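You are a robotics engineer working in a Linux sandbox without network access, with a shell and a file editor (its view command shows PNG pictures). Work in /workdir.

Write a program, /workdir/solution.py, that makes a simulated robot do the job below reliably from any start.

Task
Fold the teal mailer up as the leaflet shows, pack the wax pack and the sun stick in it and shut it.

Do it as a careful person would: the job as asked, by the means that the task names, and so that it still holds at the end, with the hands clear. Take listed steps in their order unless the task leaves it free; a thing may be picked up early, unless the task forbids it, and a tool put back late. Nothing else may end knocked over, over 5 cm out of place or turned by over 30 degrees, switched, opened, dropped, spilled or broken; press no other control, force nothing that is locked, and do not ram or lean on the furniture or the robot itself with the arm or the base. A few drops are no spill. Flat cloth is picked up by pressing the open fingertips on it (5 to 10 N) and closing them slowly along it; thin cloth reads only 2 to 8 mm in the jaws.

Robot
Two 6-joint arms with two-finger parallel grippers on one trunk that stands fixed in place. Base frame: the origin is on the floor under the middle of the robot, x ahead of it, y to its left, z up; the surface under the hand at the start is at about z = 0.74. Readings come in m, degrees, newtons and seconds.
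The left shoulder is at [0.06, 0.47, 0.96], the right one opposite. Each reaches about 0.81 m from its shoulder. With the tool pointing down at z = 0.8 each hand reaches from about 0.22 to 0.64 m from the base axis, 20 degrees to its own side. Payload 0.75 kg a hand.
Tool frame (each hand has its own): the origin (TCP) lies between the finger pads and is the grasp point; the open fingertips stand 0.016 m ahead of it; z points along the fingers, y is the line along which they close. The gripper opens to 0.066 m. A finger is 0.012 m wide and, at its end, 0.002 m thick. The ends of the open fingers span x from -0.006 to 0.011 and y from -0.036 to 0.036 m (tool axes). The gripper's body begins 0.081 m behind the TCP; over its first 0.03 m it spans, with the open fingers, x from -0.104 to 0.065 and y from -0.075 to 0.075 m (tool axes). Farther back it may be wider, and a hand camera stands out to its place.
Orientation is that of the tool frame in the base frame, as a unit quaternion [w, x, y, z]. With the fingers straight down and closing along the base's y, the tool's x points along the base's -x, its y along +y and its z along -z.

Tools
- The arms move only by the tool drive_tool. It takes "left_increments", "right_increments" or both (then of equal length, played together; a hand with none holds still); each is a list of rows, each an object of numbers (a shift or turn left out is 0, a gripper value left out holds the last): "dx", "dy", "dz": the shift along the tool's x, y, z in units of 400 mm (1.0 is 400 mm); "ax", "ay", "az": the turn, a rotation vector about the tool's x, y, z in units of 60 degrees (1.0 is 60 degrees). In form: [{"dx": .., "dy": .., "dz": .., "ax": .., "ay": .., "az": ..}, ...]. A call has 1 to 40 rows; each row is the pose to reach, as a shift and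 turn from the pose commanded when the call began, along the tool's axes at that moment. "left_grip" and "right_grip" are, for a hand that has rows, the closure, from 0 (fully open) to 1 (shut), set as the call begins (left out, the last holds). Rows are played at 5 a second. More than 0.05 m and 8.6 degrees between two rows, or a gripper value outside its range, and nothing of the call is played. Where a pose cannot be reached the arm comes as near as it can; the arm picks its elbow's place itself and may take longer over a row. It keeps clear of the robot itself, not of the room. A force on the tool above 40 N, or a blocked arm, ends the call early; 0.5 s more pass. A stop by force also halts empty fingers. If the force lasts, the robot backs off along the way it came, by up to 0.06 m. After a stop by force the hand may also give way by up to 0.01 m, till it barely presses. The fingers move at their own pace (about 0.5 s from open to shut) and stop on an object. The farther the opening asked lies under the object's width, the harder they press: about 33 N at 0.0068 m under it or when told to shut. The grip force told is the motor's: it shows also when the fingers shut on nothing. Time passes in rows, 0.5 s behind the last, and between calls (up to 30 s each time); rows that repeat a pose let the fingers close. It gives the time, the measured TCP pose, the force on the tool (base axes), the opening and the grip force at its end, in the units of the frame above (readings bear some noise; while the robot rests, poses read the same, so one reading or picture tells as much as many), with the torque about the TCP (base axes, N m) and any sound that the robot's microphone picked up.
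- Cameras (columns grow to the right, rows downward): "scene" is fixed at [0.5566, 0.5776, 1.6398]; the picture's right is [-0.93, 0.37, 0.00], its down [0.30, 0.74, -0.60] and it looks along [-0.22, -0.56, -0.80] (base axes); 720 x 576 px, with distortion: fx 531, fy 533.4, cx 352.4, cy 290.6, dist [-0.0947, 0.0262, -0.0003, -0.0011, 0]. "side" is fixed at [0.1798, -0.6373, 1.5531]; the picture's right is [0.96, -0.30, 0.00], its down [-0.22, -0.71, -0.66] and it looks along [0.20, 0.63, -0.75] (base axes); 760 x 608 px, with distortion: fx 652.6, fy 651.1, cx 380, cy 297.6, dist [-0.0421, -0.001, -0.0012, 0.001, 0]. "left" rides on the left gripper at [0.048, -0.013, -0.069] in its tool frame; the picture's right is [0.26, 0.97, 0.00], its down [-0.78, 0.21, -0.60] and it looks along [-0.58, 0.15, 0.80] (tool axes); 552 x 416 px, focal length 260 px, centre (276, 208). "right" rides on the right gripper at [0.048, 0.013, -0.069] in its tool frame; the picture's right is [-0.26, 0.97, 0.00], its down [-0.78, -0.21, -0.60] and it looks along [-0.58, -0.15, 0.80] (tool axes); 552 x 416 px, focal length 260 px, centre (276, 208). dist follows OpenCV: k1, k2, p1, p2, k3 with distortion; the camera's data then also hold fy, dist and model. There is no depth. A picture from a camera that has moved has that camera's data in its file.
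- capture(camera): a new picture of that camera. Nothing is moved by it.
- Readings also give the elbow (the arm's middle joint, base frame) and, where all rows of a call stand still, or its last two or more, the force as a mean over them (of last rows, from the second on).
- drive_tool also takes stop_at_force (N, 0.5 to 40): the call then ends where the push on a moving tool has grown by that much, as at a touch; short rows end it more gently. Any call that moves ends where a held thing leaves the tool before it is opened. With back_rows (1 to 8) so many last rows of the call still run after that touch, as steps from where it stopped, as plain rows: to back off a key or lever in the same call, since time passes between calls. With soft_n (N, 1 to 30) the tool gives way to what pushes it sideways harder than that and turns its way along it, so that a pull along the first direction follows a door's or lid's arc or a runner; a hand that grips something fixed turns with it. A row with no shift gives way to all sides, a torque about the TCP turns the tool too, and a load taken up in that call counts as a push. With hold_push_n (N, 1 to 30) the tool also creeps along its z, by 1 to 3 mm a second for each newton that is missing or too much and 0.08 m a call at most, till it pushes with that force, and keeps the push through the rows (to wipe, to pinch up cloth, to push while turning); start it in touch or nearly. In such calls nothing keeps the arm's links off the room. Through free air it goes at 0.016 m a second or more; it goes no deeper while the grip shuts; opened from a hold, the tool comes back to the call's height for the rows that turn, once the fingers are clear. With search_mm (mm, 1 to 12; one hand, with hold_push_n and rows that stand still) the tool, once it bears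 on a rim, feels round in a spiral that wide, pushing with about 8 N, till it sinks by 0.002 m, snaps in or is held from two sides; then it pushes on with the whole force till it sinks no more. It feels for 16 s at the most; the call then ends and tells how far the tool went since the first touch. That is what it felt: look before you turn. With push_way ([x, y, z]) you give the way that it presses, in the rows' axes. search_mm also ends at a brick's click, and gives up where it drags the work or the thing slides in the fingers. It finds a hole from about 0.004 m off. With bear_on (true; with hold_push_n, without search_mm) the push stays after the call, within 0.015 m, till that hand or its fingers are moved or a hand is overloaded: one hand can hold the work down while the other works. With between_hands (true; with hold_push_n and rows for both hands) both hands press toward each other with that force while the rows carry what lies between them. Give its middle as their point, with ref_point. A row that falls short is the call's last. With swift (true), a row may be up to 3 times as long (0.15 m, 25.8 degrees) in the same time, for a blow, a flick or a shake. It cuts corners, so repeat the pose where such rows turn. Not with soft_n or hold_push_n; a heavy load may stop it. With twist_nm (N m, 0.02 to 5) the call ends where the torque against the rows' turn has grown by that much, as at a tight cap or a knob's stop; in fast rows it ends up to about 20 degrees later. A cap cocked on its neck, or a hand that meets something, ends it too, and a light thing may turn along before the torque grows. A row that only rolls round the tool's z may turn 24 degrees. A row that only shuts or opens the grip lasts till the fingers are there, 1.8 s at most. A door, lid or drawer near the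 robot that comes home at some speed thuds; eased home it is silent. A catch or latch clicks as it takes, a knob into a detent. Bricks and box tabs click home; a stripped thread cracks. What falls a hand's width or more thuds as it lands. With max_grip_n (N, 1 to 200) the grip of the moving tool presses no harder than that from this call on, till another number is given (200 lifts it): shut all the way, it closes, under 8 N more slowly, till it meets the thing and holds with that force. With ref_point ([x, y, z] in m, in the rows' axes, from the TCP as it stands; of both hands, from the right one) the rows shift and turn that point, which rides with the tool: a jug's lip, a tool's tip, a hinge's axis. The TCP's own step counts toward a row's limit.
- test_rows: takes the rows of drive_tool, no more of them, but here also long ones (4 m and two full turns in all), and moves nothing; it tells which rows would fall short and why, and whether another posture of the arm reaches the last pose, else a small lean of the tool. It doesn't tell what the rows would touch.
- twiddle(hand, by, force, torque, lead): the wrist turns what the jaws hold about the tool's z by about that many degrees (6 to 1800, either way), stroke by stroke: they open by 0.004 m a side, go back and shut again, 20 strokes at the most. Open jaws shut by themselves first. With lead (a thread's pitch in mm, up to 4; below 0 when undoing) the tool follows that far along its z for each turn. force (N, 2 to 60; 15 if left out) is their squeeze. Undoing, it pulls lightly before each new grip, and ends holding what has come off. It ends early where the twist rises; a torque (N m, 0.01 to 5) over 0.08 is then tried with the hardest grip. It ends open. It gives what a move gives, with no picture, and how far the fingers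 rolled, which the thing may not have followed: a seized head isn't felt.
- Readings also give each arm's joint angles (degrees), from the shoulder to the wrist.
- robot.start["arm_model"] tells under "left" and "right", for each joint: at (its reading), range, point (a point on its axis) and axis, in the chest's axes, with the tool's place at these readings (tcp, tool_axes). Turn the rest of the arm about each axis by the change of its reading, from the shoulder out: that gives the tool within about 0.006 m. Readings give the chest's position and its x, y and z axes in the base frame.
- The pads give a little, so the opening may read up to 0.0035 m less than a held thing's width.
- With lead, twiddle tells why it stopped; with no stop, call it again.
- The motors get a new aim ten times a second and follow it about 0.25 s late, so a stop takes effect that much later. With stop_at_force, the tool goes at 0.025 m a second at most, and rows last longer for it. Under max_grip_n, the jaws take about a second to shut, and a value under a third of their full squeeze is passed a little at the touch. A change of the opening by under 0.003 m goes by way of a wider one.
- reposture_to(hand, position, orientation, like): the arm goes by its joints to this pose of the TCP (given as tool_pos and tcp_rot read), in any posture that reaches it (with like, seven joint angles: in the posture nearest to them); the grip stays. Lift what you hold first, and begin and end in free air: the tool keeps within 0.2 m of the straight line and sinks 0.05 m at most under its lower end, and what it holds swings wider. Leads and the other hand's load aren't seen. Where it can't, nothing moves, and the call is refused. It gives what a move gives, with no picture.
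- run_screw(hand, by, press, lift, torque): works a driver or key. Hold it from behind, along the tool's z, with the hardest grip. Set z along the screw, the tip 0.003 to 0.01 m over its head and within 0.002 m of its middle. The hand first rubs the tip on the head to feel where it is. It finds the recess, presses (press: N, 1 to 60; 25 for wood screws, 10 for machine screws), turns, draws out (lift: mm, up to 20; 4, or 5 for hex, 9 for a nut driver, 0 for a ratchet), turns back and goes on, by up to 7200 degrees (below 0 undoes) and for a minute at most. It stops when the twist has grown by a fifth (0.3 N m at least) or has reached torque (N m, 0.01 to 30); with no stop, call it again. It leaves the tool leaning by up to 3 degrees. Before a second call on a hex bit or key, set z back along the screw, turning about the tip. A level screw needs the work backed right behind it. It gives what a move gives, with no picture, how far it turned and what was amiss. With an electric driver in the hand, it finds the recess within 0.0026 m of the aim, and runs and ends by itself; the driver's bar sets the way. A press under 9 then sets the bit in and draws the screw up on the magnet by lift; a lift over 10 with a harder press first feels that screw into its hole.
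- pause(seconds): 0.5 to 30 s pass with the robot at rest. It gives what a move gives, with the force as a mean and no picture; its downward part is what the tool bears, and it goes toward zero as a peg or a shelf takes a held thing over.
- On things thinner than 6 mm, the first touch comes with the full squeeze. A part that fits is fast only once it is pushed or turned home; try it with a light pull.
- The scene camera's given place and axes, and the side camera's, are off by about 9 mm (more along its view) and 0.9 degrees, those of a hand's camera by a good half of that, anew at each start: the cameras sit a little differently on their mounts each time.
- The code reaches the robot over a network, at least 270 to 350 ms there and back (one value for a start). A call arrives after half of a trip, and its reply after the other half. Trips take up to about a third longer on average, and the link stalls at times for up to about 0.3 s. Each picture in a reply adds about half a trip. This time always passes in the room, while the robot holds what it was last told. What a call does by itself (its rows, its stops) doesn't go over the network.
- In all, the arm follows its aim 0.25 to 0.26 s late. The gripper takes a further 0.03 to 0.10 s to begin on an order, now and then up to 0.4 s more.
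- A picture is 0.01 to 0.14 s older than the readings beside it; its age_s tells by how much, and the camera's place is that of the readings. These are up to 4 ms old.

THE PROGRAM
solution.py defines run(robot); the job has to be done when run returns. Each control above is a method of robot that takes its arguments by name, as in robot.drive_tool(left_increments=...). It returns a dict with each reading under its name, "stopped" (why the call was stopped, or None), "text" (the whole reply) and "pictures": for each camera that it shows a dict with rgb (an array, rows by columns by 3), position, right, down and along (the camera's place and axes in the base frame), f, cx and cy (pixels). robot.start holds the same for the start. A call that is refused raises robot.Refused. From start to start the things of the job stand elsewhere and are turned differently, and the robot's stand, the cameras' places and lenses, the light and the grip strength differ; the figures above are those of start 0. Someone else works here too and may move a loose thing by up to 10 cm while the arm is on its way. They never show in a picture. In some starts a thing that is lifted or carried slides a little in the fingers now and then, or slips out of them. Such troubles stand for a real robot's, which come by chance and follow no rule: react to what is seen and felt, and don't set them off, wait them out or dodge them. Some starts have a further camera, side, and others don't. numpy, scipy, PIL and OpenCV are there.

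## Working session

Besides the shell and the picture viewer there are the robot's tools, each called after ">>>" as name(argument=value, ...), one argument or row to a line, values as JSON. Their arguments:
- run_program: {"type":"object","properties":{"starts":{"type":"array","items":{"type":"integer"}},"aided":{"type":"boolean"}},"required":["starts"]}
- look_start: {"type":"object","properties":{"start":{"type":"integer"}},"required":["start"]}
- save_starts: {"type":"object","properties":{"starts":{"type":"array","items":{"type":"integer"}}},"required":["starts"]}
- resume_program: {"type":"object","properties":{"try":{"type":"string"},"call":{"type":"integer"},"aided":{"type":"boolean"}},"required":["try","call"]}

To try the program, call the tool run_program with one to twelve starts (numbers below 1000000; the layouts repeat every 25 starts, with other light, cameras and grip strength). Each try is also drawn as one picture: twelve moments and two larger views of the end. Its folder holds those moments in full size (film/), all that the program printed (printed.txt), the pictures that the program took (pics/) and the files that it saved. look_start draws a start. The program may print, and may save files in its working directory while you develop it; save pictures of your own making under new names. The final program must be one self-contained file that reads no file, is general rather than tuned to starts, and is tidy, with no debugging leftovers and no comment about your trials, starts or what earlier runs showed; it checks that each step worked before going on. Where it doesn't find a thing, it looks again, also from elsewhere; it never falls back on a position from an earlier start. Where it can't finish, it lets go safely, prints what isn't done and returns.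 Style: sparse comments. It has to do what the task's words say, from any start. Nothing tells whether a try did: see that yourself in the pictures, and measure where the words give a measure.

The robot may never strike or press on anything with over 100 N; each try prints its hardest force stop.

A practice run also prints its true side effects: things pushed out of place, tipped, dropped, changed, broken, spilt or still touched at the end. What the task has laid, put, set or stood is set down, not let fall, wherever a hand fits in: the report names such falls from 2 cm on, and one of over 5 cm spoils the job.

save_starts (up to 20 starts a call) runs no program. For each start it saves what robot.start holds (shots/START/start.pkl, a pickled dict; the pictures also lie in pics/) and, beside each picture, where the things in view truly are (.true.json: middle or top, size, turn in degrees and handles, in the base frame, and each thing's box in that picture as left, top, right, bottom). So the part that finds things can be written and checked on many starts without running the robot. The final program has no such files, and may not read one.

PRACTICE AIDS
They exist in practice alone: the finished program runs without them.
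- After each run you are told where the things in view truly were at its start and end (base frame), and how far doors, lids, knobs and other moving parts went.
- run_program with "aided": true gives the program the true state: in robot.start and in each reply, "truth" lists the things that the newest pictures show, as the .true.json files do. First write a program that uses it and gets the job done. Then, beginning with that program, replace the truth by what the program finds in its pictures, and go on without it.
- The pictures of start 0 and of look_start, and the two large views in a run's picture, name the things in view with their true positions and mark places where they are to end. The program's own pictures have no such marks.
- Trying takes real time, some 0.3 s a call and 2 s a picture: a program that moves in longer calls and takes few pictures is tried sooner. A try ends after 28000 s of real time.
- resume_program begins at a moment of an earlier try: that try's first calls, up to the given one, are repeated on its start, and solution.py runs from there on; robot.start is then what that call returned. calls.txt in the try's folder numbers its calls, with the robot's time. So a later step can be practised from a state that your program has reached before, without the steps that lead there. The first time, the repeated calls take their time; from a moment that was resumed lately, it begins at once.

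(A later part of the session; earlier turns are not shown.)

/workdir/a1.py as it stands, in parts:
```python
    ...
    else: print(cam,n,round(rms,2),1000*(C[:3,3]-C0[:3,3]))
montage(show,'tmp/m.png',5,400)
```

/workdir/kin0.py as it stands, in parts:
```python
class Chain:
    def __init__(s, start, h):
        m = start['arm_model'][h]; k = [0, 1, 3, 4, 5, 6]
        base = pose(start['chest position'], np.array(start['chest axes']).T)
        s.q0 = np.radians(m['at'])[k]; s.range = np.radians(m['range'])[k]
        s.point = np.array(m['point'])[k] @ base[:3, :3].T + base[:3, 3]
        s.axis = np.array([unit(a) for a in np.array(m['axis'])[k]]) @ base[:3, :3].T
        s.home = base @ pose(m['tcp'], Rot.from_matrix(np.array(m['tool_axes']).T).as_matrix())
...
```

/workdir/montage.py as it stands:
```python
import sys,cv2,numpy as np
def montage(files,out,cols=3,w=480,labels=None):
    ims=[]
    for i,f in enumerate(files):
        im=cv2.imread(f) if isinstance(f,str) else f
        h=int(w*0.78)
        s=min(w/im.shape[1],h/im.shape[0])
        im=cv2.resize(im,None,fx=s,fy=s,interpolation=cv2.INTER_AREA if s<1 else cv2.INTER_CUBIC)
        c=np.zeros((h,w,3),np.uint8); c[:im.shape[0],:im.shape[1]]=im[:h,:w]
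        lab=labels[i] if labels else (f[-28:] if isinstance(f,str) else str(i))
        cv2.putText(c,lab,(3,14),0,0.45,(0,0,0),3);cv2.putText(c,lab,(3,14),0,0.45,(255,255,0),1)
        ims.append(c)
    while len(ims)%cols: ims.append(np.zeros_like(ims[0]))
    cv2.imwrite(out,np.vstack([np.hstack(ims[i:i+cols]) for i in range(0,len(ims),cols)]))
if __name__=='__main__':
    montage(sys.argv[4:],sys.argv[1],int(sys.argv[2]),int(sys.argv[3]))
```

```bash
cd /workdir; mkdir -p src; cat > src/a_math.py <<'E'
"""Folds the teal mailer, packs the wax pack and the sun stick in it and shuts it."""
import cv2
import numpy as np
from scipy.optimize import least_squares
from scipy.spatial.transform import Rotation

MM = 0.001
TABLE = 0.74
HANDS = ('left', 'right')
UP = np.array([0.0, 0.0, 1.0])
inv = np.linalg.inv


class Trouble(Exception):
    pass


def unit(v):
    v = np.asarray(v, float)
    return v / np.linalg.norm(v)


def sin(a):
    return np.sin(np.radians(a))


def cos(a):
    return np.cos(np.radians(a))


def wrap(a):
    return (a + 180) % 360 - 180


def turn(v):
    return cv2.Rodrigues(np.array(v, float))[0]


def turn_of(R):
    return Rotation.from_matrix(R).as_rotvec()


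def pose(p, R):
    T = np.eye(4)
    T[:3, :3], T[:3, 3] = R, p
    return T


def about(point, rotvec):
    R = turn(rotvec)
    return pose(point - R @ point, R)


def nudge(v):
    return pose(v[:3], turn(v[3:6]))


def twist(T):
    return np.r_[T[:3, 3], turn_of(T[:3, :3])]


def on_table(x, y, yaw):
    return pose([x, y, TABLE], turn(UP * np.radians(yaw)))


def place(T, P):
    return np.asarray(P) @ T[:3, :3].T + T[:3, 3]


def shifted(T, d):
    return pose(T[:3, 3] + d, T[:3, :3])


def aim(z, y):
    z = unit(z)
    x = unit(np.cross(y, z))
    return np.column_stack([x, np.cross(z, x), z])


def between(A, B, t):
    R = A[:3, :3] @ turn(t * turn_of(A[:3, :3].T @ B[:3, :3]))
    return pose(A[:3, 3] + t * (B[:3, 3] - A[:3, 3]), R)


def gap(A, B):
    v = twist(inv(A) @ B)
    return np.linalg.norm(v[:3]), np.degrees(np.linalg.norm(v[3:]))


E
cat > src/b_card.py <<'E'
# The die-cut, in mm: x along the floor's long side, y toward the lid.
CARD = 2.6
WALL = 63.0


def mirrored(half):
    return half + [(-x, y) for x, y in half[::-1]]


def die_cut():
    """name: (parent, hinge point, hinge axis, outline), parents first."""
    cut = {
        'floor': (None, (0, 0), (1, 0), mirrored([(83.2, -49), (83.2, 49)])),
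        'front': ('floor', (0, -49), (-1, 0),
                  mirrored([(3, -102.3), (9, -106.3), (11.3, -112), (80, -112), (80, -49)])),
        'back': ('floor', (0, 49), (1, 0), mirrored([(80, 49), (80, 112)])),
        'lid': ('back', (0, 112), (1, 0), mirrored([(72, 112), (72, 206.5)])),
        'tuck': ('lid', (0, 206.5), (1, 0),
                 mirrored([(67.3, 206.5), (67, 245), (65.3, 251), (60.7, 257.5), (53, 262.2), (44, 263.8)])),
    }
    ear = [(80, 52), (121.5, 52), (125, 55.5), (125, 95), (101, 108.5), (80, 109.9)]
    side = {
        'outer': ('floor', 83.2, [(83.2, -49.5), (146.4, -49.5), (146.4, 49.5), (83.2, 49.5)]),
        'top': ('outer', 146.4, [(146.4, -46), (153.2, -46), (153.2, 46), (146.4, 46)]),
        'inner': ('top', 153.2, [(153.2, -45.7), (213.7, -42.7), (213.7, 42.7), (153.2, 45.7)]),
        'front ear': ('front', 80, [(x, -y) for x, y in ear[::-1]]),
        'back ear': ('back', 80, ear),
        'wing': ('lid', 72, [(72, 112.5), (88.5, 118.8), (99.5, 125.3), (108, 132.8), (117, 142.8),
                             (126, 156), (126, 180), (72, 200)]),
    }
    for prefix, s in (('left ', -1), ('right ', 1)):
        for name, (parent, x, outline) in side.items():
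            cut[prefix + name] = (prefix + parent if parent in side else parent, (s * x, 0), (0, -s),
                                  [(s * u, v) for u, v in outline[::s]])
    return {name: (parent, np.r_[point, CARD / 2] * MM, np.r_[axis, 0.0],
                   np.array([(x, y, CARD / 2) for x, y in outline]) * MM)
            for name, (parent, point, axis, outline) in cut.items()}


PANELS = die_cut()


def panel_poses(folds):
    T = {None: np.eye(4)}
    for name, (parent, point, axis, _) in PANELS.items():
        T[name] = T[parent] @ about(point, axis * np.radians(folds.get(name, 0.0)))
    return T


def flat_mask(x, y):
    """The flat blank drawn on the grid with these coordinates."""
    mask = np.zeros((len(y), len(x)), np.uint8)
    for *_, outline in PANELS.values():
        px = (outline[:, :2] - [x[0], y[0]]) / (x[1] - x[0])
        cv2.fillPoly(mask, [np.int32(np.round(px * 16))], 1, shift=4)
    return mask


def rim_samples(step=4 * MM):
    """Points along every panel's border: panel, point, outward normal, and whether it is a cut edge."""
    x, y = np.arange(-0.25, 0.25, MM / 2), np.arange(-0.15, 0.3, MM / 2)
    mask = flat_mask(x, y)
    found = []
    for name, (*_, outline) in PANELS.items():
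        for a, b in zip(outline, np.roll(outline, -1, 0)):
            length = np.linalg.norm(b - a)
            count = int((length - 2 * MM) / step)
            normal = np.cross(unit(b - a), UP)
            for i in range(count):
                p = a + unit(b - a) * (1.5 * MM + (length - 3 * MM) * (i + 0.5) / count)
                col, row = np.int32(((p + 4.5 * MM * normal)[:2] - [x[0], y[0]]) / (MM / 2))
                found.append((name, p, normal, not mask[row, col]))
    return [np.array(column) for column in zip(*found)]


RIM_PANEL, RIM_POINT, RIM_NORMAL, RIM_CUT = rim_samples()


E
cat > src/c_sight.py <<'E'
class Picture:
    def __init__(self, camera, data):
        self.camera = camera
        self.rgb = cv2.GaussianBlur(data['rgb'].astype(np.float32), (0, 0), 0.7)
        self.focal = np.array([data['f'], data.get('fy', data['f'])])
        self.centre = np.array([data['cx'], data['cy']])
        self.dist = data.get('dist')
        u, _, v = np.linalg.svd(np.column_stack([data['right'], data['down'], data['along']]))
        self.told = pose(data['position'], u @ v)
        self.pose = self.told
        self.joints = None

    def project(self, P, C=None):
        C = self.pose if C is None else C
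        q = (P - C[:3, 3]) @ C[:3, :3]
        xy = np.clip(q[..., :2] / np.maximum(q[..., 2:], 1e-4), -1.5, 1.5)
        if self.dist is not None:
            k1, k2, p1, p2, k3 = self.dist
            x, y = xy[..., 0], xy[..., 1]
            r2 = x * x + y * y
            k = 1 + r2 * (k1 + r2 * (k2 + r2 * k3))
            xy = np.stack([x * k + 2 * p1 * x * y + p2 * (r2 + 2 * x * x),
                           y * k + 2 * p2 * x * y + p1 * (r2 + 2 * y * y)], -1)
        return xy * self.focal + self.centre

    def sample(self, uv):
        uv = uv.astype(np.float32)
        return cv2.remap(self.rgb, uv[..., 0], uv[..., 1], cv2.INTER_LINEAR, borderValue=0)

    def top_view(self, x, y, z=TABLE, frame=np.eye(4)):
        X, Y = np.meshgrid(x, y)
        return self.sample(self.project(place(frame, np.stack([X, Y, np.full_like(X, z)], -1))))

    def normals(self, P, along, outward, C=None):
        """Pixels of points on edges, and the unit normals there that point outward."""
        uv = self.project(P, C)
        t = self.project(P + MM * along, C) - uv
        n = np.c_[t[:, 1], -t[:, 0]] / (np.linalg.norm(t, axis=1, keepdims=True) + 1e-9)
        return uv, n * np.sign(np.sum(n * (self.project(P + MM * outward, C) - uv), 1))[:, None]

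    def edges(self, uv, n, reach, level, inside, outside):
        """Along each normal, the nearest place where `level` falls from an inside to an outside colour."""
        k = 6
        s = np.arange(-reach - 4, reach + 4.1, 0.5)
        rgb = self.sample(uv[:, None] + n[:, None] * s[None, :, None])
        d = level(rgb)
        high, low = d[:, :-2 * k], d[:, 2 * k:]
        e = d[:, k:-k] - (high + low) / 2
        good = inside(rgb[:, :-2 * k]) & outside(rgb[:, 2 * k:])
        good &= d[:, k - 2:-k - 2] - d[:, k + 2:-k + 2] > 0.35 * (high - low)
        at = s[k:-k - 1] + 0.5 * e[:, :-1] / np.maximum(e[:, :-1] - e[:, 1:], 1e-6)
        cost = np.where(good[:, :-1] & (e[:, :-1] > 0) & (e[:, 1:] <= 0), np.abs(at), 1e3)
        i, j = np.arange(len(uv)), cost.argmin(1)
        return uv + n * at[i, j, None], cost[i, j] <= reach


def greenness(rgb):
    return rgb[..., 1] - rgb[..., 0]


def is_teal(rgb):
    r, g, b = np.moveaxis(rgb, -1, 0)
    return (g - r > 0.13 * (g + r) + 1) & (b < 1.25 * g)


def is_warm(rgb):
    r, g, b = np.moveaxis(rgb, -1, 0)
    return (r - g > 0.03 * (g + r)) & (r > 55) & (r > 1.15 * b)


def soft(residual, scale):
    return np.sign(residual) * scale * np.sqrt(np.log1p((residual / scale) ** 2))


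def find_blank(pictures, near=None):
    """Rough pose of the flat blank, by matching its shape in top views of the table."""
    cell = 4 * MM
    x, y = np.arange(-0.15, 0.95, cell), np.arange(-0.65, 0.65, cell)
    votes = np.zeros((len(y), len(x)), np.float32)
    for picture in pictures:
        view = picture.top_view(x, y)
        votes += is_teal(view).astype(np.float32) - is_warm(view)
    grid = np.arange(-70, 71) * cell
    shape = flat_mask(grid, grid).astype(np.float32)
    shape = 1.6 * shape - 0.6 * cv2.dilate(shape, np.ones((13, 13)))
    best = (-np.inf, None)
    for yaw in np.arange(-180, 180, 3.0) if near is None else near + np.arange(-15, 16, 1.5):
        turned = cv2.warpAffine(shape, cv2.getRotationMatrix2D((70, 70), -yaw, 1), shape.shape)
        _, score, _, (col, row) = cv2.minMaxLoc(cv2.matchTemplate(votes, turned, cv2.TM_CCORR))
        if score > best[0]:
            best = (score, on_table(x[col + 70], y[row + 70], yaw))
    return best[1], best[0] / np.sum(shape > 0)


def view_of_blank(picture, blank, reaches=(24, 14, 8, 4, 3)):
    """The camera's pose in the flat blank's frame, its weight matrix and the number of edge points."""
    P, N = RIM_POINT[RIM_CUT], RIM_NORMAL[RIM_CUT]
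    start, v = inv(blank) @ picture.pose, np.zeros(6)
    P = P + np.outer(np.sum(N * (start[:3, 3] - P), 1) < 0, UP) * 0.7 * MM
    for reach in reaches:
        uv, n = picture.normals(P, np.cross(UP, N), N, start @ nudge(v))
        seen, ok = picture.edges(uv, n, reach, greenness, is_teal, is_warm)

        def misfit(v):
            r = np.sum((picture.project(P[ok], start @ nudge(v)) - seen[ok]) * n[ok], 1)
            return np.r_[0.5 * soft(r, max(0.7, reach / 5)), v[:3] / 0.02, v[3:] / 0.08]
        fit = least_squares(misfit, v, x_scale=0.01, max_nfev=12)
        v = fit.x
    spread = inv(fit.jac.T @ fit.jac) + np.diag([0.3 * MM] * 3 + [0.001] * 3) ** 2
    return start @ nudge(v), np.linalg.cholesky(inv(spread)).T, int(np.sum(np.abs(fit.fun[:-6]) < 0.45))


def finger_edges(width):
    """Points, directions and outward sides of the fingertips' silhouette, in the tool frame."""
    a, b = np.array([8.84, 0.16, 17.0]) * MM, np.array([-1.37, 0.0, 17.0]) * MM
    back, inner = np.array([0.18, 0.48, -1]), np.array([-0.35, 0.09, -1])
    rows = [(a + t * back, back, [1, 0.5, 0.5]) for t in np.linspace(0.003, 0.028, 12)]
    rows += [(b + t * inner, inner, [-1, -0.5, 0.3]) for t in np.linspace(0.003, 0.04, 12)]
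    rows += [(a + t * (b - a), unit(b - a), [0, -0.5, 1]) for t in np.linspace(0.25, 0.75, 6)]
    P, along, outward = (np.array(column, float) for column in zip(*rows))
    return [np.vstack([A, A * [1, -1, 1]]) for A in (P + [0, width / 2, 0], along, outward)]


def camera_on_hand(picture, mount, width):
    """The hand camera's true pose in the tool frame, from the open fingertips that it sees."""
    P, along, outward = finger_edges(width)
    v = np.zeros(6)
    for reach in (45, 35, 25, 15, 10, 6, 4, 3):
        uv, n = picture.normals(P, along, outward, mount @ nudge(v))
        seen, ok = picture.edges(uv, n, reach, lambda c: -c[..., 1],
                                 lambda c: c[..., 1] < 55, lambda c: c[..., 1] > 65)

        def misfit(v):
            r = np.sum((picture.project(P[ok], mount @ nudge(v)) - seen[ok]) * n[ok], 1)
            return np.r_[0.7 * soft(r, max(1, reach / 4)), v[:3] / [0.003, 0.003, 0.007], v[3:] / 0.005]
        fit = least_squares(misfit, v, x_scale=0.01, max_nfev=12)
        v = fit.x
    return v if np.sum(np.abs(fit.fun[:-6]) < 0.5) >= 0.75 * len(P) else None


E
cat > src/d_rig.py <<'E'
TIP = np.array([3.7, 0.0, 17.0]) * MM
FULL_WIDTH = 0.066
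PLAY = np.radians([0.28, 0.55, 0.42, 0.2, 0.15, 0.25])
TURNING = [0, 1, 3, 4, 5, 6]


def read_pose(reply, hand):
    w, x, y, z = reply[hand + '_tcp_rot']
    return pose(reply[hand + '_tool_pos'], Rotation.from_quat([x, y, z, w]).as_matrix())


class Arm:
    """Kinematics of one arm as it is read, and the errors between that and the truth."""
    # Joint zeros, the arm's footing, the camera on the hand.
    SPREAD = np.r_[0.02, 0.01, 0.01, 0.05, 0.05, 0.05, 0.008, 0.005, 0.002, [0.006] * 3, [0.004] * 3, [0.006] * 3]

    def __init__(self, start, hand):
        model = start['arm_model'][hand]
        chest = pose(start['chest position'], np.array(start['chest axes']).T)
        self.hand = hand
        self.zero = np.radians(model['at'])[TURNING]
        self.range = np.radians(model['range'])[TURNING]
        self.points = place(chest, np.array(model['point'])[TURNING])
        self.axes = np.array([chest[:3, :3] @ unit(model['axis'][j]) for j in TURNING])
        self.home = chest @ pose(model['tcp'], turn(turn_of(np.array(model['tool_axes']).T)))
        self.mount = inv(read_pose(start, hand)) @ Picture(hand, start['pictures'][hand]).told
        self.errors = np.zeros(18)
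        self.mount_errors = []
        self.read(start)
        self.told = read_pose(start, hand)
        self.aimed = self.q.copy()
        self.lead = np.zeros(6)

    def chain(self, q):
        T, points, axes = np.eye(4), [], []
        for point, axis, angle in zip(self.points, self.axes, q - self.zero):
            points.append(place(T, point))
            axes.append(T[:3, :3] @ axis)
            T = T @ about(point, axis * angle)
        T = T @ self.home
        return T, np.vstack([np.cross(axes, T[:3, 3] - points).T, 0.2 * np.transpose(axes)])

    def joints_for(self, goal, q, steps=30):
        for _ in range(steps):
            T, J = self.chain(q)
            miss = np.r_[goal[:3, 3] - T[:3, 3], 0.2 * turn_of(goal[:3, :3] @ T[:3, :3].T)]
            if np.linalg.norm(miss) < 3e-5:
                break
            dq = np.linalg.solve(J.T @ J + 2e-5 * np.eye(6), J.T @ miss)
            q = np.clip(q + dq / max(1, np.abs(dq).max() / 0.4), *self.range.T)
        return q, np.linalg.norm(miss)

    def footing(self, errors):
        return shifted(about(self.points[1], errors[9:12]), errors[6:9])

    def truly(self, q, errors=None):
        errors = self.errors if errors is None else errors
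        return self.footing(errors) @ self.chain(q + errors[:6])[0]

    def camera(self, q, errors=None):
        errors = self.errors if errors is None else errors
        return self.truly(q, errors) @ self.mount @ nudge(errors[12:])

    def solve(self, goal, q):
        q, miss = self.joints_for(inv(self.footing(self.errors)) @ goal, q + self.errors[:6])
        return q - self.errors[:6], miss

    def read(self, reply):
        q = np.radians(reply[self.hand + '_joint angles'])[TURNING]
        T, J = self.chain(q)
        miss = np.array(reply[self.hand + '_tool_pos']) - T[:3, 3]
        self.q = q + J[:3].T @ np.linalg.solve(J[:3] @ J[:3].T + 0.004 * np.eye(3), miss)
        self.width = reply[self.hand + '_grip_width']
        self.force = np.array(reply[self.hand + '_ft_force'])

    @property
    def now(self):
        return self.truly(self.q)

    @property
    def goal(self):
        return self.truly(self.aimed)


class Rig:
    """Moves the arms in true coordinates and takes pictures with true camera poses."""

    def __init__(self, robot):
        self.robot = robot
        self.arms = {hand: Arm(robot.start, hand) for hand in HANDS}
        self.fixed = {name: np.zeros(6) for name in ('scene', 'side') if name in robot.start['pictures']}
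        self.views = []
        self.blanks = []

    def drive(self, paths, **options):
        """Plays joint paths, each joint led by its friction's play."""
        count = len(next(iter(paths.values())))
        for first in range(0, count, 40):
            for hand, path in paths.items():
                arm, rows = self.arms[hand], []
                poses = [arm.chain(q)[0] for q in path[first:first + 40]]
                for T in poses:
                    v = twist(inv(arm.told) @ T)
                    v = np.r_[v[:3] / 0.4, np.degrees(v[3:]) / 60]
                    rows.append(dict(zip(('dx', 'dy', 'dz', 'ax', 'ay', 'az'), map(float, v))))
                options[hand + '_increments'] = rows
                arm.next = poses[-1]
            reply = self.robot.drive_tool(**options)
            for hand, arm in self.arms.items():
                arm.read(reply)
                if hand in paths:
                    arm.told = arm.next
            if reply['stopped']:
                self.stopped(reply, paths)
                return reply
        return reply

    def stopped(self, reply, paths):
        print('stopped:', reply['stopped'])
        for hand in paths:
            arm = self.arms[hand]
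            arm.told, arm.aimed, arm.lead = read_pose(reply, hand), arm.q.copy(), np.zeros(6)

    def move(self, left=None, right=None, speed=100, spin=30, hold=0, **options):
        """Takes the tools through lists of true poses, in step, at `speed` mm/s and `spin` degrees/s."""
        ways = {hand: way if isinstance(way, list) else [way]
                for hand, way in zip(HANDS, (left, right)) if way is not None}
        legs = max(map(len, ways.values()))
        ways = {hand: [self.arms[hand].goal] + way + way[-1:] * (legs - len(way)) for hand, way in ways.items()}
        counts = [max(int(np.ceil(max(d / MM / speed, a / spin, 0.01) * 5 - 0.01))
                      for d, a in (gap(way[i], way[i + 1]) for way in ways.values())) for i in range(legs)]
        plans = {}
        for hand, way in ways.items():
            arm = self.arms[hand]
            q, lead, path = arm.aimed, arm.lead, []
            for i, count in enumerate(counts):
                for k in range(count):
                    goal = between(way[i], way[i + 1], (k + 1) / count)
                    reached, miss = arm.solve(goal, q)
                    if miss > 3 * MM:
                        raise Trouble(f'the {hand} hand cannot reach {np.round(goal[:3, 3], 3)}')
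                    lead = np.clip(lead + 6 * (reached - q), -PLAY, PLAY)
                    q = reached
                    path.append(q + lead)
            plans[hand] = q, lead, path + path[-1:] * hold
        for hand, (q, lead, _) in plans.items():
            self.arms[hand].aimed, self.arms[hand].lead = q, lead
        return self.drive({hand: plan[2] for hand, plan in plans.items()}, **options)

    def miss(self, hand):
        arm = self.arms[hand]
        return place(arm.now, TIP) - place(arm.goal, TIP)

    def settle(self, *hands, within=1.2, tries=4):
        """In free air, corrects what friction has left of the last move."""
        for _ in range(tries):
            paths = {}
            for hand in hands:
                arm = self.arms[hand]
                if np.linalg.norm(self.miss(hand)) > within * MM:
                    J = arm.chain(arm.q)[1][:3, :3]
                    short = np.r_[np.linalg.solve(J.T @ J + 0.002 * np.eye(3), J.T @ -self.miss(hand)), 0, 0, 0]
                    lag = arm.aimed + arm.lead - arm.q
                    slack = np.where(np.abs(short) > 0.0012, np.maximum(0.85 * PLAY - lag * np.sign(short), 0), 0)
                    arm.lead = np.clip(arm.lead + 0.8 * short + slack * np.sign(short), -2.5 * PLAY, 2.5 * PLAY)
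                    paths[hand] = [arm.aimed + arm.lead]
            if not paths:
                return
            self.drive(paths)

    def grip(self, rows=3, **widths):
        options = {hand + '_grip': float(np.clip(1 - width * MM / FULL_WIDTH, 0, 1)) for hand, width in widths.items()}
        return self.drive({hand: [self.arms[hand].aimed + self.arms[hand].lead] * rows for hand in widths}, **options)

    def look(self, camera):
        picture = Picture(camera, self.robot.capture(camera=camera)['pictures'][camera])
        if camera in self.arms:
            picture.joints = self.arms[camera].q.copy()
        return self.posed(picture)

    def posed(self, picture):
        if picture.camera in self.arms:
            picture.pose = self.arms[picture.camera].camera(picture.joints)
        else:
            picture.pose = picture.told @ nudge(self.fixed[picture.camera])
        return picture

    def calibrate(self):
        """Fits the arms' and cameras' errors, and the blank's places, to all views of the flat blank."""
        names = list(self.arms) + list(self.fixed)
        parts = [arm.errors for arm in self.arms.values()] + list(self.fixed.values()) + self.blanks
        cuts = np.cumsum([len(part) for part in parts])[:-1]

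        def misfit(v):
            split = np.split(v, cuts)
            errors, blanks = dict(zip(names, split)), split[len(names):]
            out = []
            for picture, lying, seen, weight in self.views:
                e = errors[picture.camera]
                if picture.camera in self.arms:
                    C = self.arms[picture.camera].camera(picture.joints, e)
                else:
                    C = picture.told @ nudge(e)
                out.append(soft(weight @ twist(inv(on_table(*blanks[lying]) @ seen) @ C), 3))
            for hand, arm in self.arms.items():
                out.append(errors[hand] / Arm.SPREAD)
                if arm.mount_errors:
                    out.append((errors[hand][12:] - np.median(arm.mount_errors, 0)) / np.repeat([0.4 * MM, 0.004], 3))
            out += [errors[name] / [0.006, 0.006, 0.012, 0.012, 0.012, 0.012] for name in self.fixed]
            return np.concatenate(out)
        scale = np.r_[np.full(cuts[len(names) - 1], 0.01), [0.01, 0.01, 1] * len(self.blanks)]
        fit = least_squares(misfit, np.concatenate(parts), x_scale=scale, max_nfev=15, ftol=1e-3)
        split = np.split(fit.x, cuts)
        for name, errors in zip(names, split):
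            if name in self.arms:
                self.arms[name].errors = errors
            else:
                self.fixed[name] = errors
        self.blanks = split[len(names):]
        return np.linalg.norm(fit.fun[:6 * len(self.views)].reshape(-1, 6), axis=1)


E
cat > t1.py <<'E'
import glob,pickle,json,time
exec(''.join(open(f).read() for f in sorted(glob.glob('src/[a-d]_*.py'))))
np.set_printoptions(precision=1,suppress=True,linewidth=180)
for s in range(25):
    st=pickle.load(open(f'shots/{s}/start.pkl','rb'))
    T={}
    for f in glob.glob(f'/workdir/shots/{s}/pics/*.true.json'):
        for t in json.load(open(f))['things']: T[t['name']]=t
    t0=time.time(); pic=Picture('scene',st['pictures']['scene'])
    B,sc=find_blank([pic]); C,W,n=view_of_blank(pic,B); m=T['teal mailer']
    mo=[camera_on_hand(Picture(h,st['pictures'][h]),Arm(st,h).mount,st[h+'_grip_width']) is not None for h in HANDS]
    print(s,1000*(B[:2,3]-m['centre'][:2]),round(wrap(np.degrees(twist(B)[5])-m['yaw'])),round(sc,2),n,mo,round(time.time()-t0,1))
E
python3 t1.py
```

```text
0 [-17. -21.] -1 1.03 241 [True, True] 0.4
1 [-4. 23.] 1 1.07 302 [True, True] 0.4
2 [12. -1.] -1 1.17 336 [True, True] 0.4
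3 [-15.  15.] 1 1.1 290 [True, True] 0.4
4 [-6. -1.] -1 1.17 338 [True, True] 0.4
5 [  8. -18.] 0 1.08 302 [True, True] 0.4
6 [4. 7.] -1 1.09 291 [True, True] 0.4
7 [-23. -25.] 1 1.18 337 [True, True] 0.4
8 [-13. -39.] 0 1.16 305 [True, True] 0.4
9 [ -2. -38.] -1 1.09 264 [True, True] 0.3
10 [ 3. 24.] -2 1.15 328 [True, True] 0.3
11 [-1. 10.] -1 1.13 325 [True, True] 0.5
12 [  2. -24.] 0 1.16 332 [True, True] 0.5
13 [3. 0.] -1 1.05 283 [True, True] 0.5
14 [14. 16.] 1 1.14 299 [True, True] 0.5
15 [-4. -4.] -1 1.03 293 [True, True] 0.5
16 [-3.  4.] 1 1.17 338 [True, True] 0.5
17 [ -3. -28.] 1 1.11 326 [True, True] 0.5
18 [-22.  10.] 1 1.15 310 [True, True] 0.5
19 [ 6. -2.] 0 0.58 155 [True, True] 0.5
20 [-5. -5.] 0 1.18 327 [True, True] 0.5
21 [ 7. 23.] 1 1.16 330 [True, True] 0.5
22 [-6. 12.] 1 0.92 195 [True, True] 0.5
23 [-4.  8.] 1 1.18 335 [True, True] 0.5
24 [-31.  18.] -2 1.14 324 [True, True] 0.5
```

```bash
cd /workdir; python3 - <<'E'
s=open('src/b_card.py').read()
a=s.index('# The die-cut');b=s.index('PANELS = die_cut()')
s='''# The mailer's frame: x toward the lid, y along the floor's long side, z up from the table.
CARD = 2.6
WALL = 63.0


def mirrored(half):
    return half + [(x, -y) for x, y in half[::-1]]


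def die_cut():
    """name: (parent, hinge point, hinge axis, outline), parents first."""
    cut = {
        'floor': (None, (0, 0), (0, 1), mirrored([(49, 83.2), (-49, 83.2)])),
        'front': ('floor', (-49, 0), (0, 1),
                  mirrored([(-49, 80), (-112, 80), (-112, 11.3), (-106.3, 9), (-102.3, 3)])),
        'back': ('floor', (49, 0), (0, -1), mirrored([(112, 80), (49, 80)])),
        'lid': ('back', (112, 0), (0, -1), mirrored([(206.5, 72), (112, 72)])),
        'tuck': ('lid', (206.5, 0), (0, -1),
                 mirrored([(263.8, 44), (262.2, 53), (257.5, 60.7), (251, 65.3), (245, 67), (206.5, 67.3)])),
    }
    ear = [(109.9, 80), (108.5, 101), (95, 125), (55.5, 125), (52, 121.5), (52, 80)]
    side = {
        'outer': ('floor', 83.2, [(49.5, 83.2), (49.5, 146.4), (-49.5, 146.4), (-49.5, 83.2)]),
        'top': ('outer', 146.4, [(46, 146.4), (46, 153.2), (-46, 153.2), (-46, 146.4)]),
        'inner': ('top', 153.2, [(45.7, 153.2), (42.7, 213.7), (-42.7, 213.7), (-45.7, 153.2)]),
        'front ear': ('front', 80, [(-x, y) for x, y in ear[::-1]]),
        'back ear': ('back', 80, ear),
        'wing': ('lid', 72, [(200, 72), (180, 126), (156, 126), (142.8, 117), (132.8, 108),
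                             (125.3, 99.5), (118.8, 88.5), (112.5, 72)]),
    }
    for hand, s in SIDES.items():
        for name, (parent, y, outline) in side.items():
            cut[f'{hand} {name}'] = (f'{hand} {parent}' if parent in side else parent, (0, s * y), (s, 0),
                                     [(u, s * v) for u, v in outline[::s]])
    return {name: (parent, np.r_[point, CARD / 2] * MM, np.r_[axis, 0.0],
                   np.array([(x, y, CARD / 2) for x, y in outline]) * MM)
            for name, (parent, point, axis, outline) in cut.items()}


'''+s[b:]
s=s.replace("x, y = np.arange(-0.25, 0.25, MM / 2), np.arange(-0.15, 0.3, MM / 2)","x, y = np.arange(-0.15, 0.3, MM / 2), np.arange(-0.25, 0.25, MM / 2)")
open('src/b_card.py','w').write(s)
s=open('src/a_math.py').read()
s=s.replace("HANDS = ('left', 'right')\n","HANDS = ('left', 'right')\nSIDES = {'left': 1, 'right': -1}\nOTHER = {'left': 'right', 'right': 'left'}\n")
open('src/a_math.py','w').write(s)
E
cat > src/e_survey.py <<'E'
def pointing(heading, tilt, roll=0.0):
    """Tool axes: fingers `tilt` degrees off straight down toward `heading`; at roll 0 the jaws are level."""
    return (turn(UP * np.radians(heading)) @ turn([0, -np.radians(tilt), 0])
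            @ np.diag([-1.0, 1, -1]) @ turn(UP * np.radians(roll)))


def at(frame, hand, point, angles, finger=0.0):
    """Tool pose with the fingertip at `point` (mm); given for the left hand, mirrored for the right.

    `finger` is how far (mm) along the jaws' line the tip in question stands from their middle.
    """
    s = SIDES[hand]
    R = pointing(s * angles[0], angles[1], s * angles[2])
    return frame @ pose(np.array(point) * [1, s, 1] * MM - R @ (TIP + [0, s * finger * MM, 0]), R)


def rest(hand):
    return at(on_table(0, 0, 0), hand, (270, 430, 230), (0, 0, 0))


SURVEY = (((-40, 60, 200), (0, 0, 0)), ((-60, 60, 130), (-30, 25, 30)), ((-20, 90, 90), (-90, 20, 0)),
          ((0, 150, 60), (-90, 45, 0)), ((20, 150, 70), (-100, 50, 90)), ((60, 90, 80), (-120, 30, 90)),
          ((-40, 120, 70), (-80, 25, 90)))


def note_view(rig, picture, coarse=False):
    """Adds a picture of the flat blank, as it lies now, to the calibration."""
    blank = on_table(*rig.blanks[-1])
    if coarse:
        blank = find_blank([picture], rig.blanks[-1][2])[0]
    seen, weight, count = view_of_blank(picture, blank)
    if count >= 50:
        rig.views.append((picture, len(rig.blanks) - 1, seen, weight))
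    return count


def survey(rig):
    rig.grip(left=66, right=66, rows=1)
    rig.move(rest('left'), rest('right'), speed=200, spin=40)
    pictures = [rig.look(name) for name in rig.fixed]
    blank, score = find_blank(pictures[:1])
    rig.blanks.append(np.r_[blank[:2, 3], np.degrees(twist(blank)[5])])
    for picture in pictures:
        note_view(rig, picture, True)
    for hand, arm in rig.arms.items():
        for i, (point, angles) in enumerate(SURVEY):
            rig.move(**{hand: at(on_table(*rig.blanks[-1][:2], 0), hand, point, angles)}, speed=200, spin=40, hold=1)
            picture = rig.look(hand)
            mount = camera_on_hand(picture, arm.mount, arm.width)
            if mount is not None:
                arm.mount_errors.append(mount)
            count = note_view(rig, picture, i == 0)
            misfits = rig.calibrate()
            print(hand, count, misfits[-1].round(1))
        rig.move(**{hand: rest(hand)}, speed=200, spin=40)
    print(misfits.round(1))


E
cat > dev.py <<'E'
# ---- development only ----
import pickle, base64, zlib, time
np.set_printoptions(precision=1, suppress=True, linewidth=170)
SHORT = {'front wall': 'F', 'back wall': 'B', 'lid': 'Lid', 'tuck flap': 'Tk'}
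for _h in HANDS:
    for _n, _k in (('front ear', 'fe'), ('back ear', 'be'), ('outer wall', 'o'), ('wall top', 't'), ('inner wall', 'i'), ('lid wing', 'w')):
        SHORT[_h + ' ' + _n] = _h[0] + _k
class Spy:
    def __init__(s, robot, calls=0):
        s.robot = robot; s.start = robot.start; s.Refused = robot.Refused; s.calls = calls; s.truth = robot.start.get('truth'); s.last = None
    def __getattr__(s, name):
        def call(**kw):
            r = getattr(s.robot, name)(**kw); s.calls += 1
            if r.get('truth') and name == 'capture': s.truth = r['truth']
            if name != 'capture': s.last = r
            return r
        return call
def true_state(rig, cams=('scene',)):
    T = {}
    for c in cams:
        rig.look(c)
        for t in rig.robot.truth or []: T[t['name']] = t
    return T
def tell(rig, tag='', cams=('scene',)):
    T = true_state(rig, cams); m = T.get('teal mailer')
    a = {SHORT[n[12:]]: t['now'] for n, t in T.items() if 'now' in t}
    print(f'[{rig.robot.calls}] {tag}:', ' '.join(f'{k}={a[k]:.0f}' for k in SHORT.values() if k in a and abs(a[k]) > .6),
          '|', (np.array(m['centre']) * 1000, wrap(m['yaw'] + 90), m['tilt']) if m else '', '?' + ','.join(k for k in SHORT.values() if k not in a) if SHOW_HIDDEN else '')
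    return a
SHOW_HIDDEN = False
def tipof(rig, hand, frame, finger=0.0):
    return place(inv(frame) @ rig.arms[hand].now, TIP + [0, SIDES[hand] * finger * MM, 0]) / MM * [1, SIDES[hand], 1]
def checkpoint(rig, name, **extra):
    st = {k: v for k, v in rig.__dict__.items() if k not in ('robot', 'arms', 'views')}
    views = []
    for p, *rest_ in rig.views:
        views.append(({k: v for k, v in p.__dict__.items() if k != 'rgb'}, *rest_))
    pickle.dump((rig.robot.calls, st, {h: a.__dict__ for h, a in rig.arms.items()}, views, extra), open(f'ck_{name}.pkl', 'wb'))
    print('checkpoint', name, 'call', rig.robot.calls)
def restore(robot):
    calls, st, arms, views, extra = pickle.loads(zlib.decompress(base64.b64decode(STATE)))
    rig = Rig.__new__(Rig); rig.__dict__.update(st); rig.robot = Spy(robot, calls); rig.arms = {}; rig.views = []
    for h, d in arms.items():
        rig.arms[h] = Arm.__new__(Arm); rig.arms[h].__dict__.update(d)
    for d, *rest_ in views:
        p = Picture.__new__(Picture); p.__dict__.update(d); rig.views.append((p, *rest_))
    return rig, extra
E
cat > build.py <<'E'
#!/usr/bin/env python3
"""build.py exp.py [run_dir ckname]  -> solution.py (dev build)"""
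import sys,glob,base64,zlib,pickle
src=''.join(open(f).read() for f in sorted(glob.glob('/workdir/src/[a-y]_*.py')))+open('/workdir/dev.py').read()
if len(sys.argv)>2:
    d=glob.glob(f'/workdir/runs/{sys.argv[2]}*/ck_{sys.argv[3]}.pkl')[0]; b=open(d,'rb').read()
    src+='STATE = %r\n'%base64.b64encode(zlib.compress(b)).decode(); print(d.split('/')[-2],'call',pickle.loads(b)[0])
src+=open(sys.argv[1]).read(); compile(src,'s','exec'); open('/workdir/solution.py','w').write(src)
E
chmod +x build.py
cat > x1.py <<'E'
def run(robot):
    rig = Rig(Spy(robot))
    survey(rig)
    print(rig.blanks, [(np.degrees(a.errors[:6]), a.errors[6:] * 1000) for a in rig.arms.values()])
    tell(rig)
    checkpoint(rig, 'cal')
E
./build.py x1.py
```

```text
(no output)
```

>>> run_program(
  starts=[18],
  aided=true,
)

```text
start 18: the program crashed; ended at 17 s after 12 calls; force stops 0; side effects: none; picture: runs/006_start18/film.png
truly, at the start (base frame, m): teal mailer middle [0.3, 0.004, 0.741], turned -103.0 degrees; wax pack middle [0.419, 0.232, 0.75], turned -165.0 degrees; teal mailer inside top [0.303, 0.003, 0.743], turned -103.0 degrees; sun stick middle [0.328, -0.272, 0.749], turned -13.0 degrees; teal mailer right back ear middle [0.353, -0.113, 0.741], turned to 0.0 degrees (shut 90.0, open 0.0); teal mailer right wall top middle [0.265, -0.142, 0.741], turned to -0.0 degrees (shut 90.0, open 0.0); teal mailer right outer wall middle [0.273, -0.108, 0.741], turned to -0.0 degrees (shut 90.0, open 0.0); teal mailer right inner wall middle [0.257, -0.175, 0.741], turned to -0.0 degrees (shut 90.0, open 0.0); teal mailer right lid wing middle [0.433, -0.125, 0.741], turned to 0.0 degrees (shut 90.0, open 0.0); teal mailer back wall middle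 [0.378, -0.015, 0.741], turned to -0.0 degrees (shut 90.0, open 0.0); teal mailer right front ear middle [0.199, -0.077, 0.741], turned to -0.0 degrees (shut 90.0, open 0.0); teal mailer left front ear middle [0.246, 0.121, 0.741], turned to -0.0 degrees (shut 90.0, open 0.0); teal mailer left outer wall middle [0.326, 0.116, 0.741], turned to -0.0 degrees (shut 90.0, open 0.0); teal mailer front wall middle [0.221, 0.022, 0.741], turned to 0.0 degrees (shut 90.0, open 0.0); teal mailer lid middle [0.455, -0.033, 0.741], turned to -0.0 degrees (shut 90.0, open 0.0); teal mailer left wall top middle [0.334, 0.15, 0.741], turned to -0.0 degrees (shut 90.0, open 0.0)
truly, at the end (base frame, m): teal mailer middle [0.3, 0.004, 0.741], turned -103.0 degrees; wax pack middle [0.419, 0.232, 0.75], turned -165.0 degrees; teal mailer inside top [0.303, 0.003, 0.743], turned -103.0 degrees; sun stick middle [0.328, -0.272, 0.749], turned -13.0 degrees; teal mailer left wall top middle [0.334, 0.15, 0.741], turned to -0.0 degrees (shut 90.0, open 0.0); teal mailer left inner wall middle [0.342, 0.183, 0.741], turned to -0.0 degrees (shut 90.0, open 0.0); teal mailer left outer wall middle [0.326, 0.116, 0.741], turned to -0.0 degrees (shut 90.0, open 0.0); teal mailer left front ear middle [0.246, 0.121, 0.741], turned to -0.0 degrees (shut 90.0, open 0.0); teal mailer left back ear middle [0.4, 0.084, 0.741], turned to 0.0 degrees (shut 90.0, open 0.0); teal mailer front wall middle [0.221, 0.022, 0.741], turned to 0.0 degrees (shut 90.0, open 0.0); teal mailer back wall middle [0.378, -0.015, 0.741], turned to -0.0 degrees (shut 90.0, open 0.0); teal mailer left lid wing middle [0.476, 0.06, 0.741], turned to 0.0 degrees (shut 90.0, open 0.0); teal mailer lid middle [0.455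, -0.033, 0.741], turned to -0.0 degrees (shut 90.0, open 0.0); teal mailer right front ear middle [0.199, -0.077, 0.741], turned to -0.0 degrees (shut 90.0, open 0.0); teal mailer right outer wall middle [0.273, -0.108, 0.741], turned to -0.0 degrees (shut 90.0, open 0.0); teal mailer right back ear middle [0.353, -0.113, 0.741], turned to 0.0 degrees (shut 90.0, open 0.0)
truly, parts that move: teal mailer right back ear turns from 90 (shut) to 0 (open) degrees: 0 at the start, 0 to 0 on the way, 0 at the end; teal mailer right wall top turns from 90 (shut) to 0 (open) degrees: -0 at the start, -0 to -0 on the way, -0 at the end; teal mailer right outer wall turns from 90 (shut) to 0 (open) degrees: -0 at the start, -0 to -0 on the way, -0 at the end; teal mailer right inner wall turns from 90 (shut) to 0 (open) degrees: -0 at the start, -0 to -0 on the way, -0 at the end; teal mailer right lid wing turns from 90 (shut) to 0 (open) degrees: 0 at the start, 0 to 0 on the way, 0 at the end; teal mailer back wall turns from 90 (shut) to 0 (open) degrees: -0 at the start, -0 to -0 on the way, -0 at the end; teal mailer right front ear turns from 90 (shut) to 0 (open) degrees: -0 at the start, -0 to -0 on the way, -0 at the end; teal mailer left front ear turns from 90 (shut) to 0 (open) degrees: -0 at the start, -0 to -0 on the way, -0 at the end
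left 203 0.4
left 167 0.8
left 171 0.4
left 193 0.7
Traceback (most recent call last):
  File "solution.py", line 639, in run
    survey(rig)
    ~~~~~~^^^^^
  File "solution.py", line 578, in survey
    rig.move(**{hand: at(on_table(*rig.blanks[-1][:2], 0), hand, point, angles)}, speed=200, spin=40, hold=1)
    ~~~~~~~~^^^^^^^^^^^^^^^^^^^^^^^^^^^^^^^^^^^^^^^^^^^^^^^^^^^^^^^^^^^^^^^^^^^^^^^^^^^^^^^^^^^^^^^^^^^^^^^^^
  File "solution.py", line 450, in move
    raise Trouble(f'the {hand} hand cannot reach {np.round(goal[:3, 3], 3)}')
<run_path>.Trouble: the left hand cannot reach [0.3 0.2 0.8]
```

```bash
cd /workdir; cat > load.py <<'E'
import glob,pickle,json,time
exec(''.join(open(f).read() for f in sorted(glob.glob('/workdir/src/[a-y]_*.py'))))
np.set_printoptions(precision=1,suppress=True,linewidth=180)
def start(s): return pickle.load(open(f'/workdir/shots/{s}/start.pkl','rb'))
E
cat > t2.py <<'E'
from load import *
arm=Arm(start(18),'left'); F=on_table(.34,0,0)
q0=arm.solve(rest('left'),arm.q)[0]
for pt in ((0,80,40),(0,0,20)):
  print('tip',pt,' entries: q4,q5,q6 at roll 0')
  for tilt in (15,30,45,60,75):
    o=[]
    for az in (30,0,-30,-60,-90,-120,-150,180,90):
        G=at(F,'left',pt,(az,tilt,0)); best=None
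        for seed in ([0,.8,0],[1.5,.6,-1.5],[-1.5,.6,1.5],[2.5,.6,-2.5],[-2.5,.6,2.5]):
            q,m=arm.solve(G,np.r_[q0[:3],seed])
            if m<.001 and q[4]>0: best=q;break
        o.append('%4d:'%az+('%4.0f%4.0f%5.0f'%tuple(np.degrees(best[3:])) if best is not None else '      -      '))
    print(tilt,'|'.join(o))
print(np.degrees(arm.solve(at(F,'left',(0,80,40),(-90,20,0)),q0)[0]),np.degrees(arm.solve(at(F,'left',(0,80,40),(-90,20,40)),q0)[0]))
E
python3 t2.py
cat > t3.py <<'E'
from load import *
from montage import montage
ims=[]
for s in (18,3,20,14,8,21,22,23,17,6):
    st=start(s); pic=Picture('scene',st['pictures']['scene'])
    x,y=np.arange(0,1.0,.0025),np.arange(-.6,.6,.0025)
    im=pic.top_view(x,y).astype(np.uint8)[::-1,:,::-1].copy()
    for k in range(1,10): cv2.line(im,(k*40,0),(k*40,480),(255,255,255),1)
    cv2.line(im,(0,240),(400,240),(255,255,255),1); cv2.putText(im,str(s),(5,20),0,.6,(0,255,255),2)
    ims.append(im)
cv2.imwrite('tmp/m.png',np.vstack([np.hstack(ims[:5]),np.hstack(ims[5:])]))
E
python3 t3.py
```

```text
tip (0, 80, 40)  entries: q4,q5,q6 at roll 0
15   30: -18  57  101|   0: -18  45   72| -30: -11  36   36| -60:   3  34   -9| -90:  15  39  -51|-120:  19  50  -83|-150:  17  61 -111| 180:  12  71 -135|  90:  -8  76  151
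30   30: -34  62  116|   0: -44  41   98| -30: -47  20   73| -60:  21  10  -27| -90:  48  28  -85|-120:  40  49 -105|-150:  31  70 -122| 180:  21  88 -140|  90: -14  97  152
45   30: -47  71  127|   0: -68  46  125| -30:-110  25  137| -60: 160  17 -167| -90:  90  32 -129|-120:  59  55 -124|-150:  42  80 -129| 180:  29 105 -139|  90:      -      
60   30: -57  81  134|   0: -84  58  143| -30:-131  45  163| -60:      -      | -90: 111  48 -154|-120:  72  66 -138|-150:  51  91 -133| 180:      -      |  90:      -      
75   30: -66  92  138|   0: -93  72  153| -30:-137  67  173| -60:      -      | -90: 118  67 -166|-120:  81  78 -147|-150:  61 102 -133| 180:      -      |  90:      -      
tip (0, 0, 20)  entries: q4,q5,q6 at roll 0
15   30: -16  68  101|   0: -17  55   73| -30: -11  45   39| -60:   0  41   -1| -90:  12  45  -41|-120:  17  55  -75|-150:  16  69 -102| 180:  12  82 -128|  90:  -7  92  152
30   30: -31  74  111|   0: -38  50   93| -30: -39  28   67| -60:   2  15   -3| -90:  39  29  -69|-120:  38  51  -95|-150:  30  75 -112| 180:      -      |  90:      -      
45   30: -44  82  118|   0: -59  52  115| -30: -90  27  119| -60:      -      | -90:  87  28 -119|-120:  58  54 -115|-150:  43  84 -118| 180:      -      |  90:      -      
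60   30:      -      |   0: -76  61  131| -30:-119  42  151| -60:      -      | -90: 116  42 -149|-120:  74  62 -130|-150:      -      | 180:      -      |  90:      -      
75   30:      -      |   0: -87  73  140| -30:-129  61  163| -60:      -      | -90: 126  61 -162|-120:  86  74 -139|-150:      -      | 180:      -      |  90:      -      
[ 48.8  30.6 102.   23.4  34.4 -59.2] [ 48.9  30.3 102.6  23.6  34.  -99.2]
```

View /workdir/tmp/m.png

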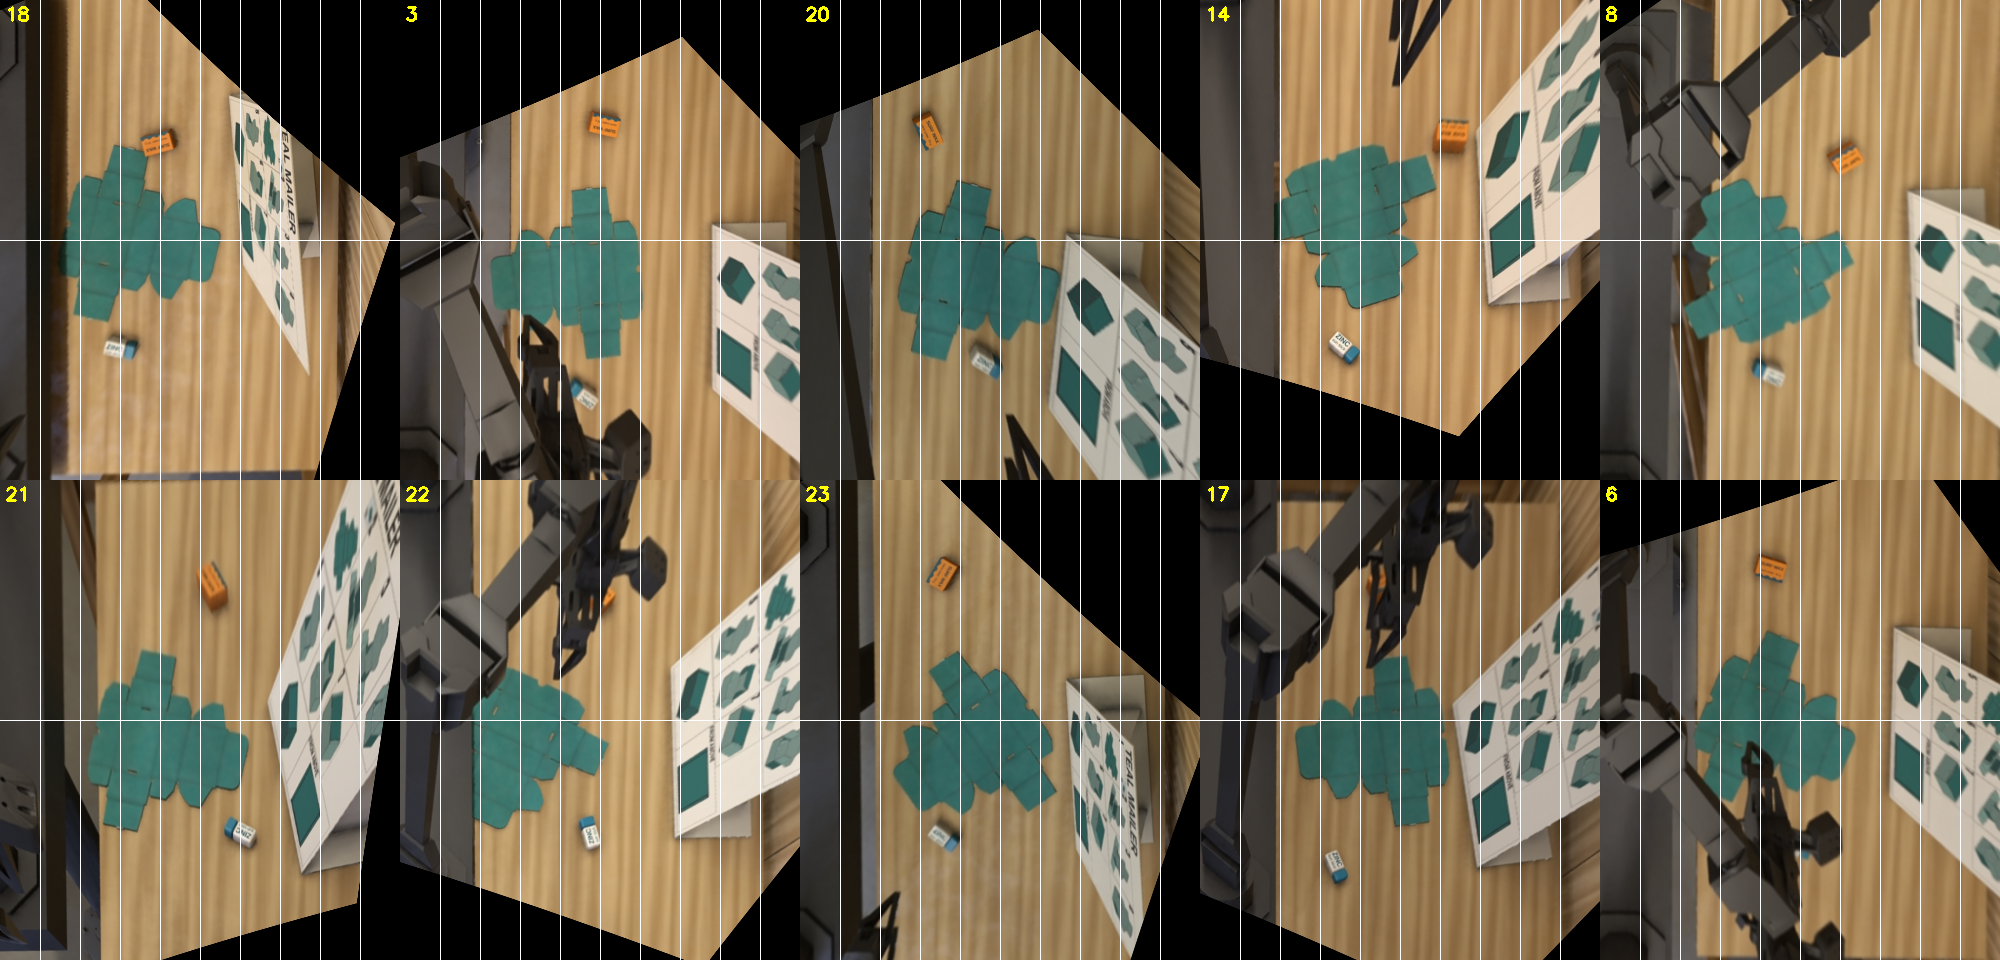

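```bash
cd /workdir; python3 - <<'E'
s=open('src/e_survey.py').read()
a=s.index('SURVEY =');b=s.index('def note_view')
s=s[:a]+'''SURVEY = (((-40, 80, 190), (0, 5, 0)), ((-70, 60, 110), (0, 25, 30)), ((-20, 110, 90), (-90, 15, 0)),
          ((0, 170, 60), (-100, 40, 0)), ((-20, 150, 70), (-100, 45, -80)), ((20, 100, 80), (-125, 30, -70)),
          ((-60, 120, 70), (-80, 15, -100)))


'''+s[b:]
open('src/e_survey.py','w').write(s)
E
./build.py x1.py
```

```text
(no output)
```

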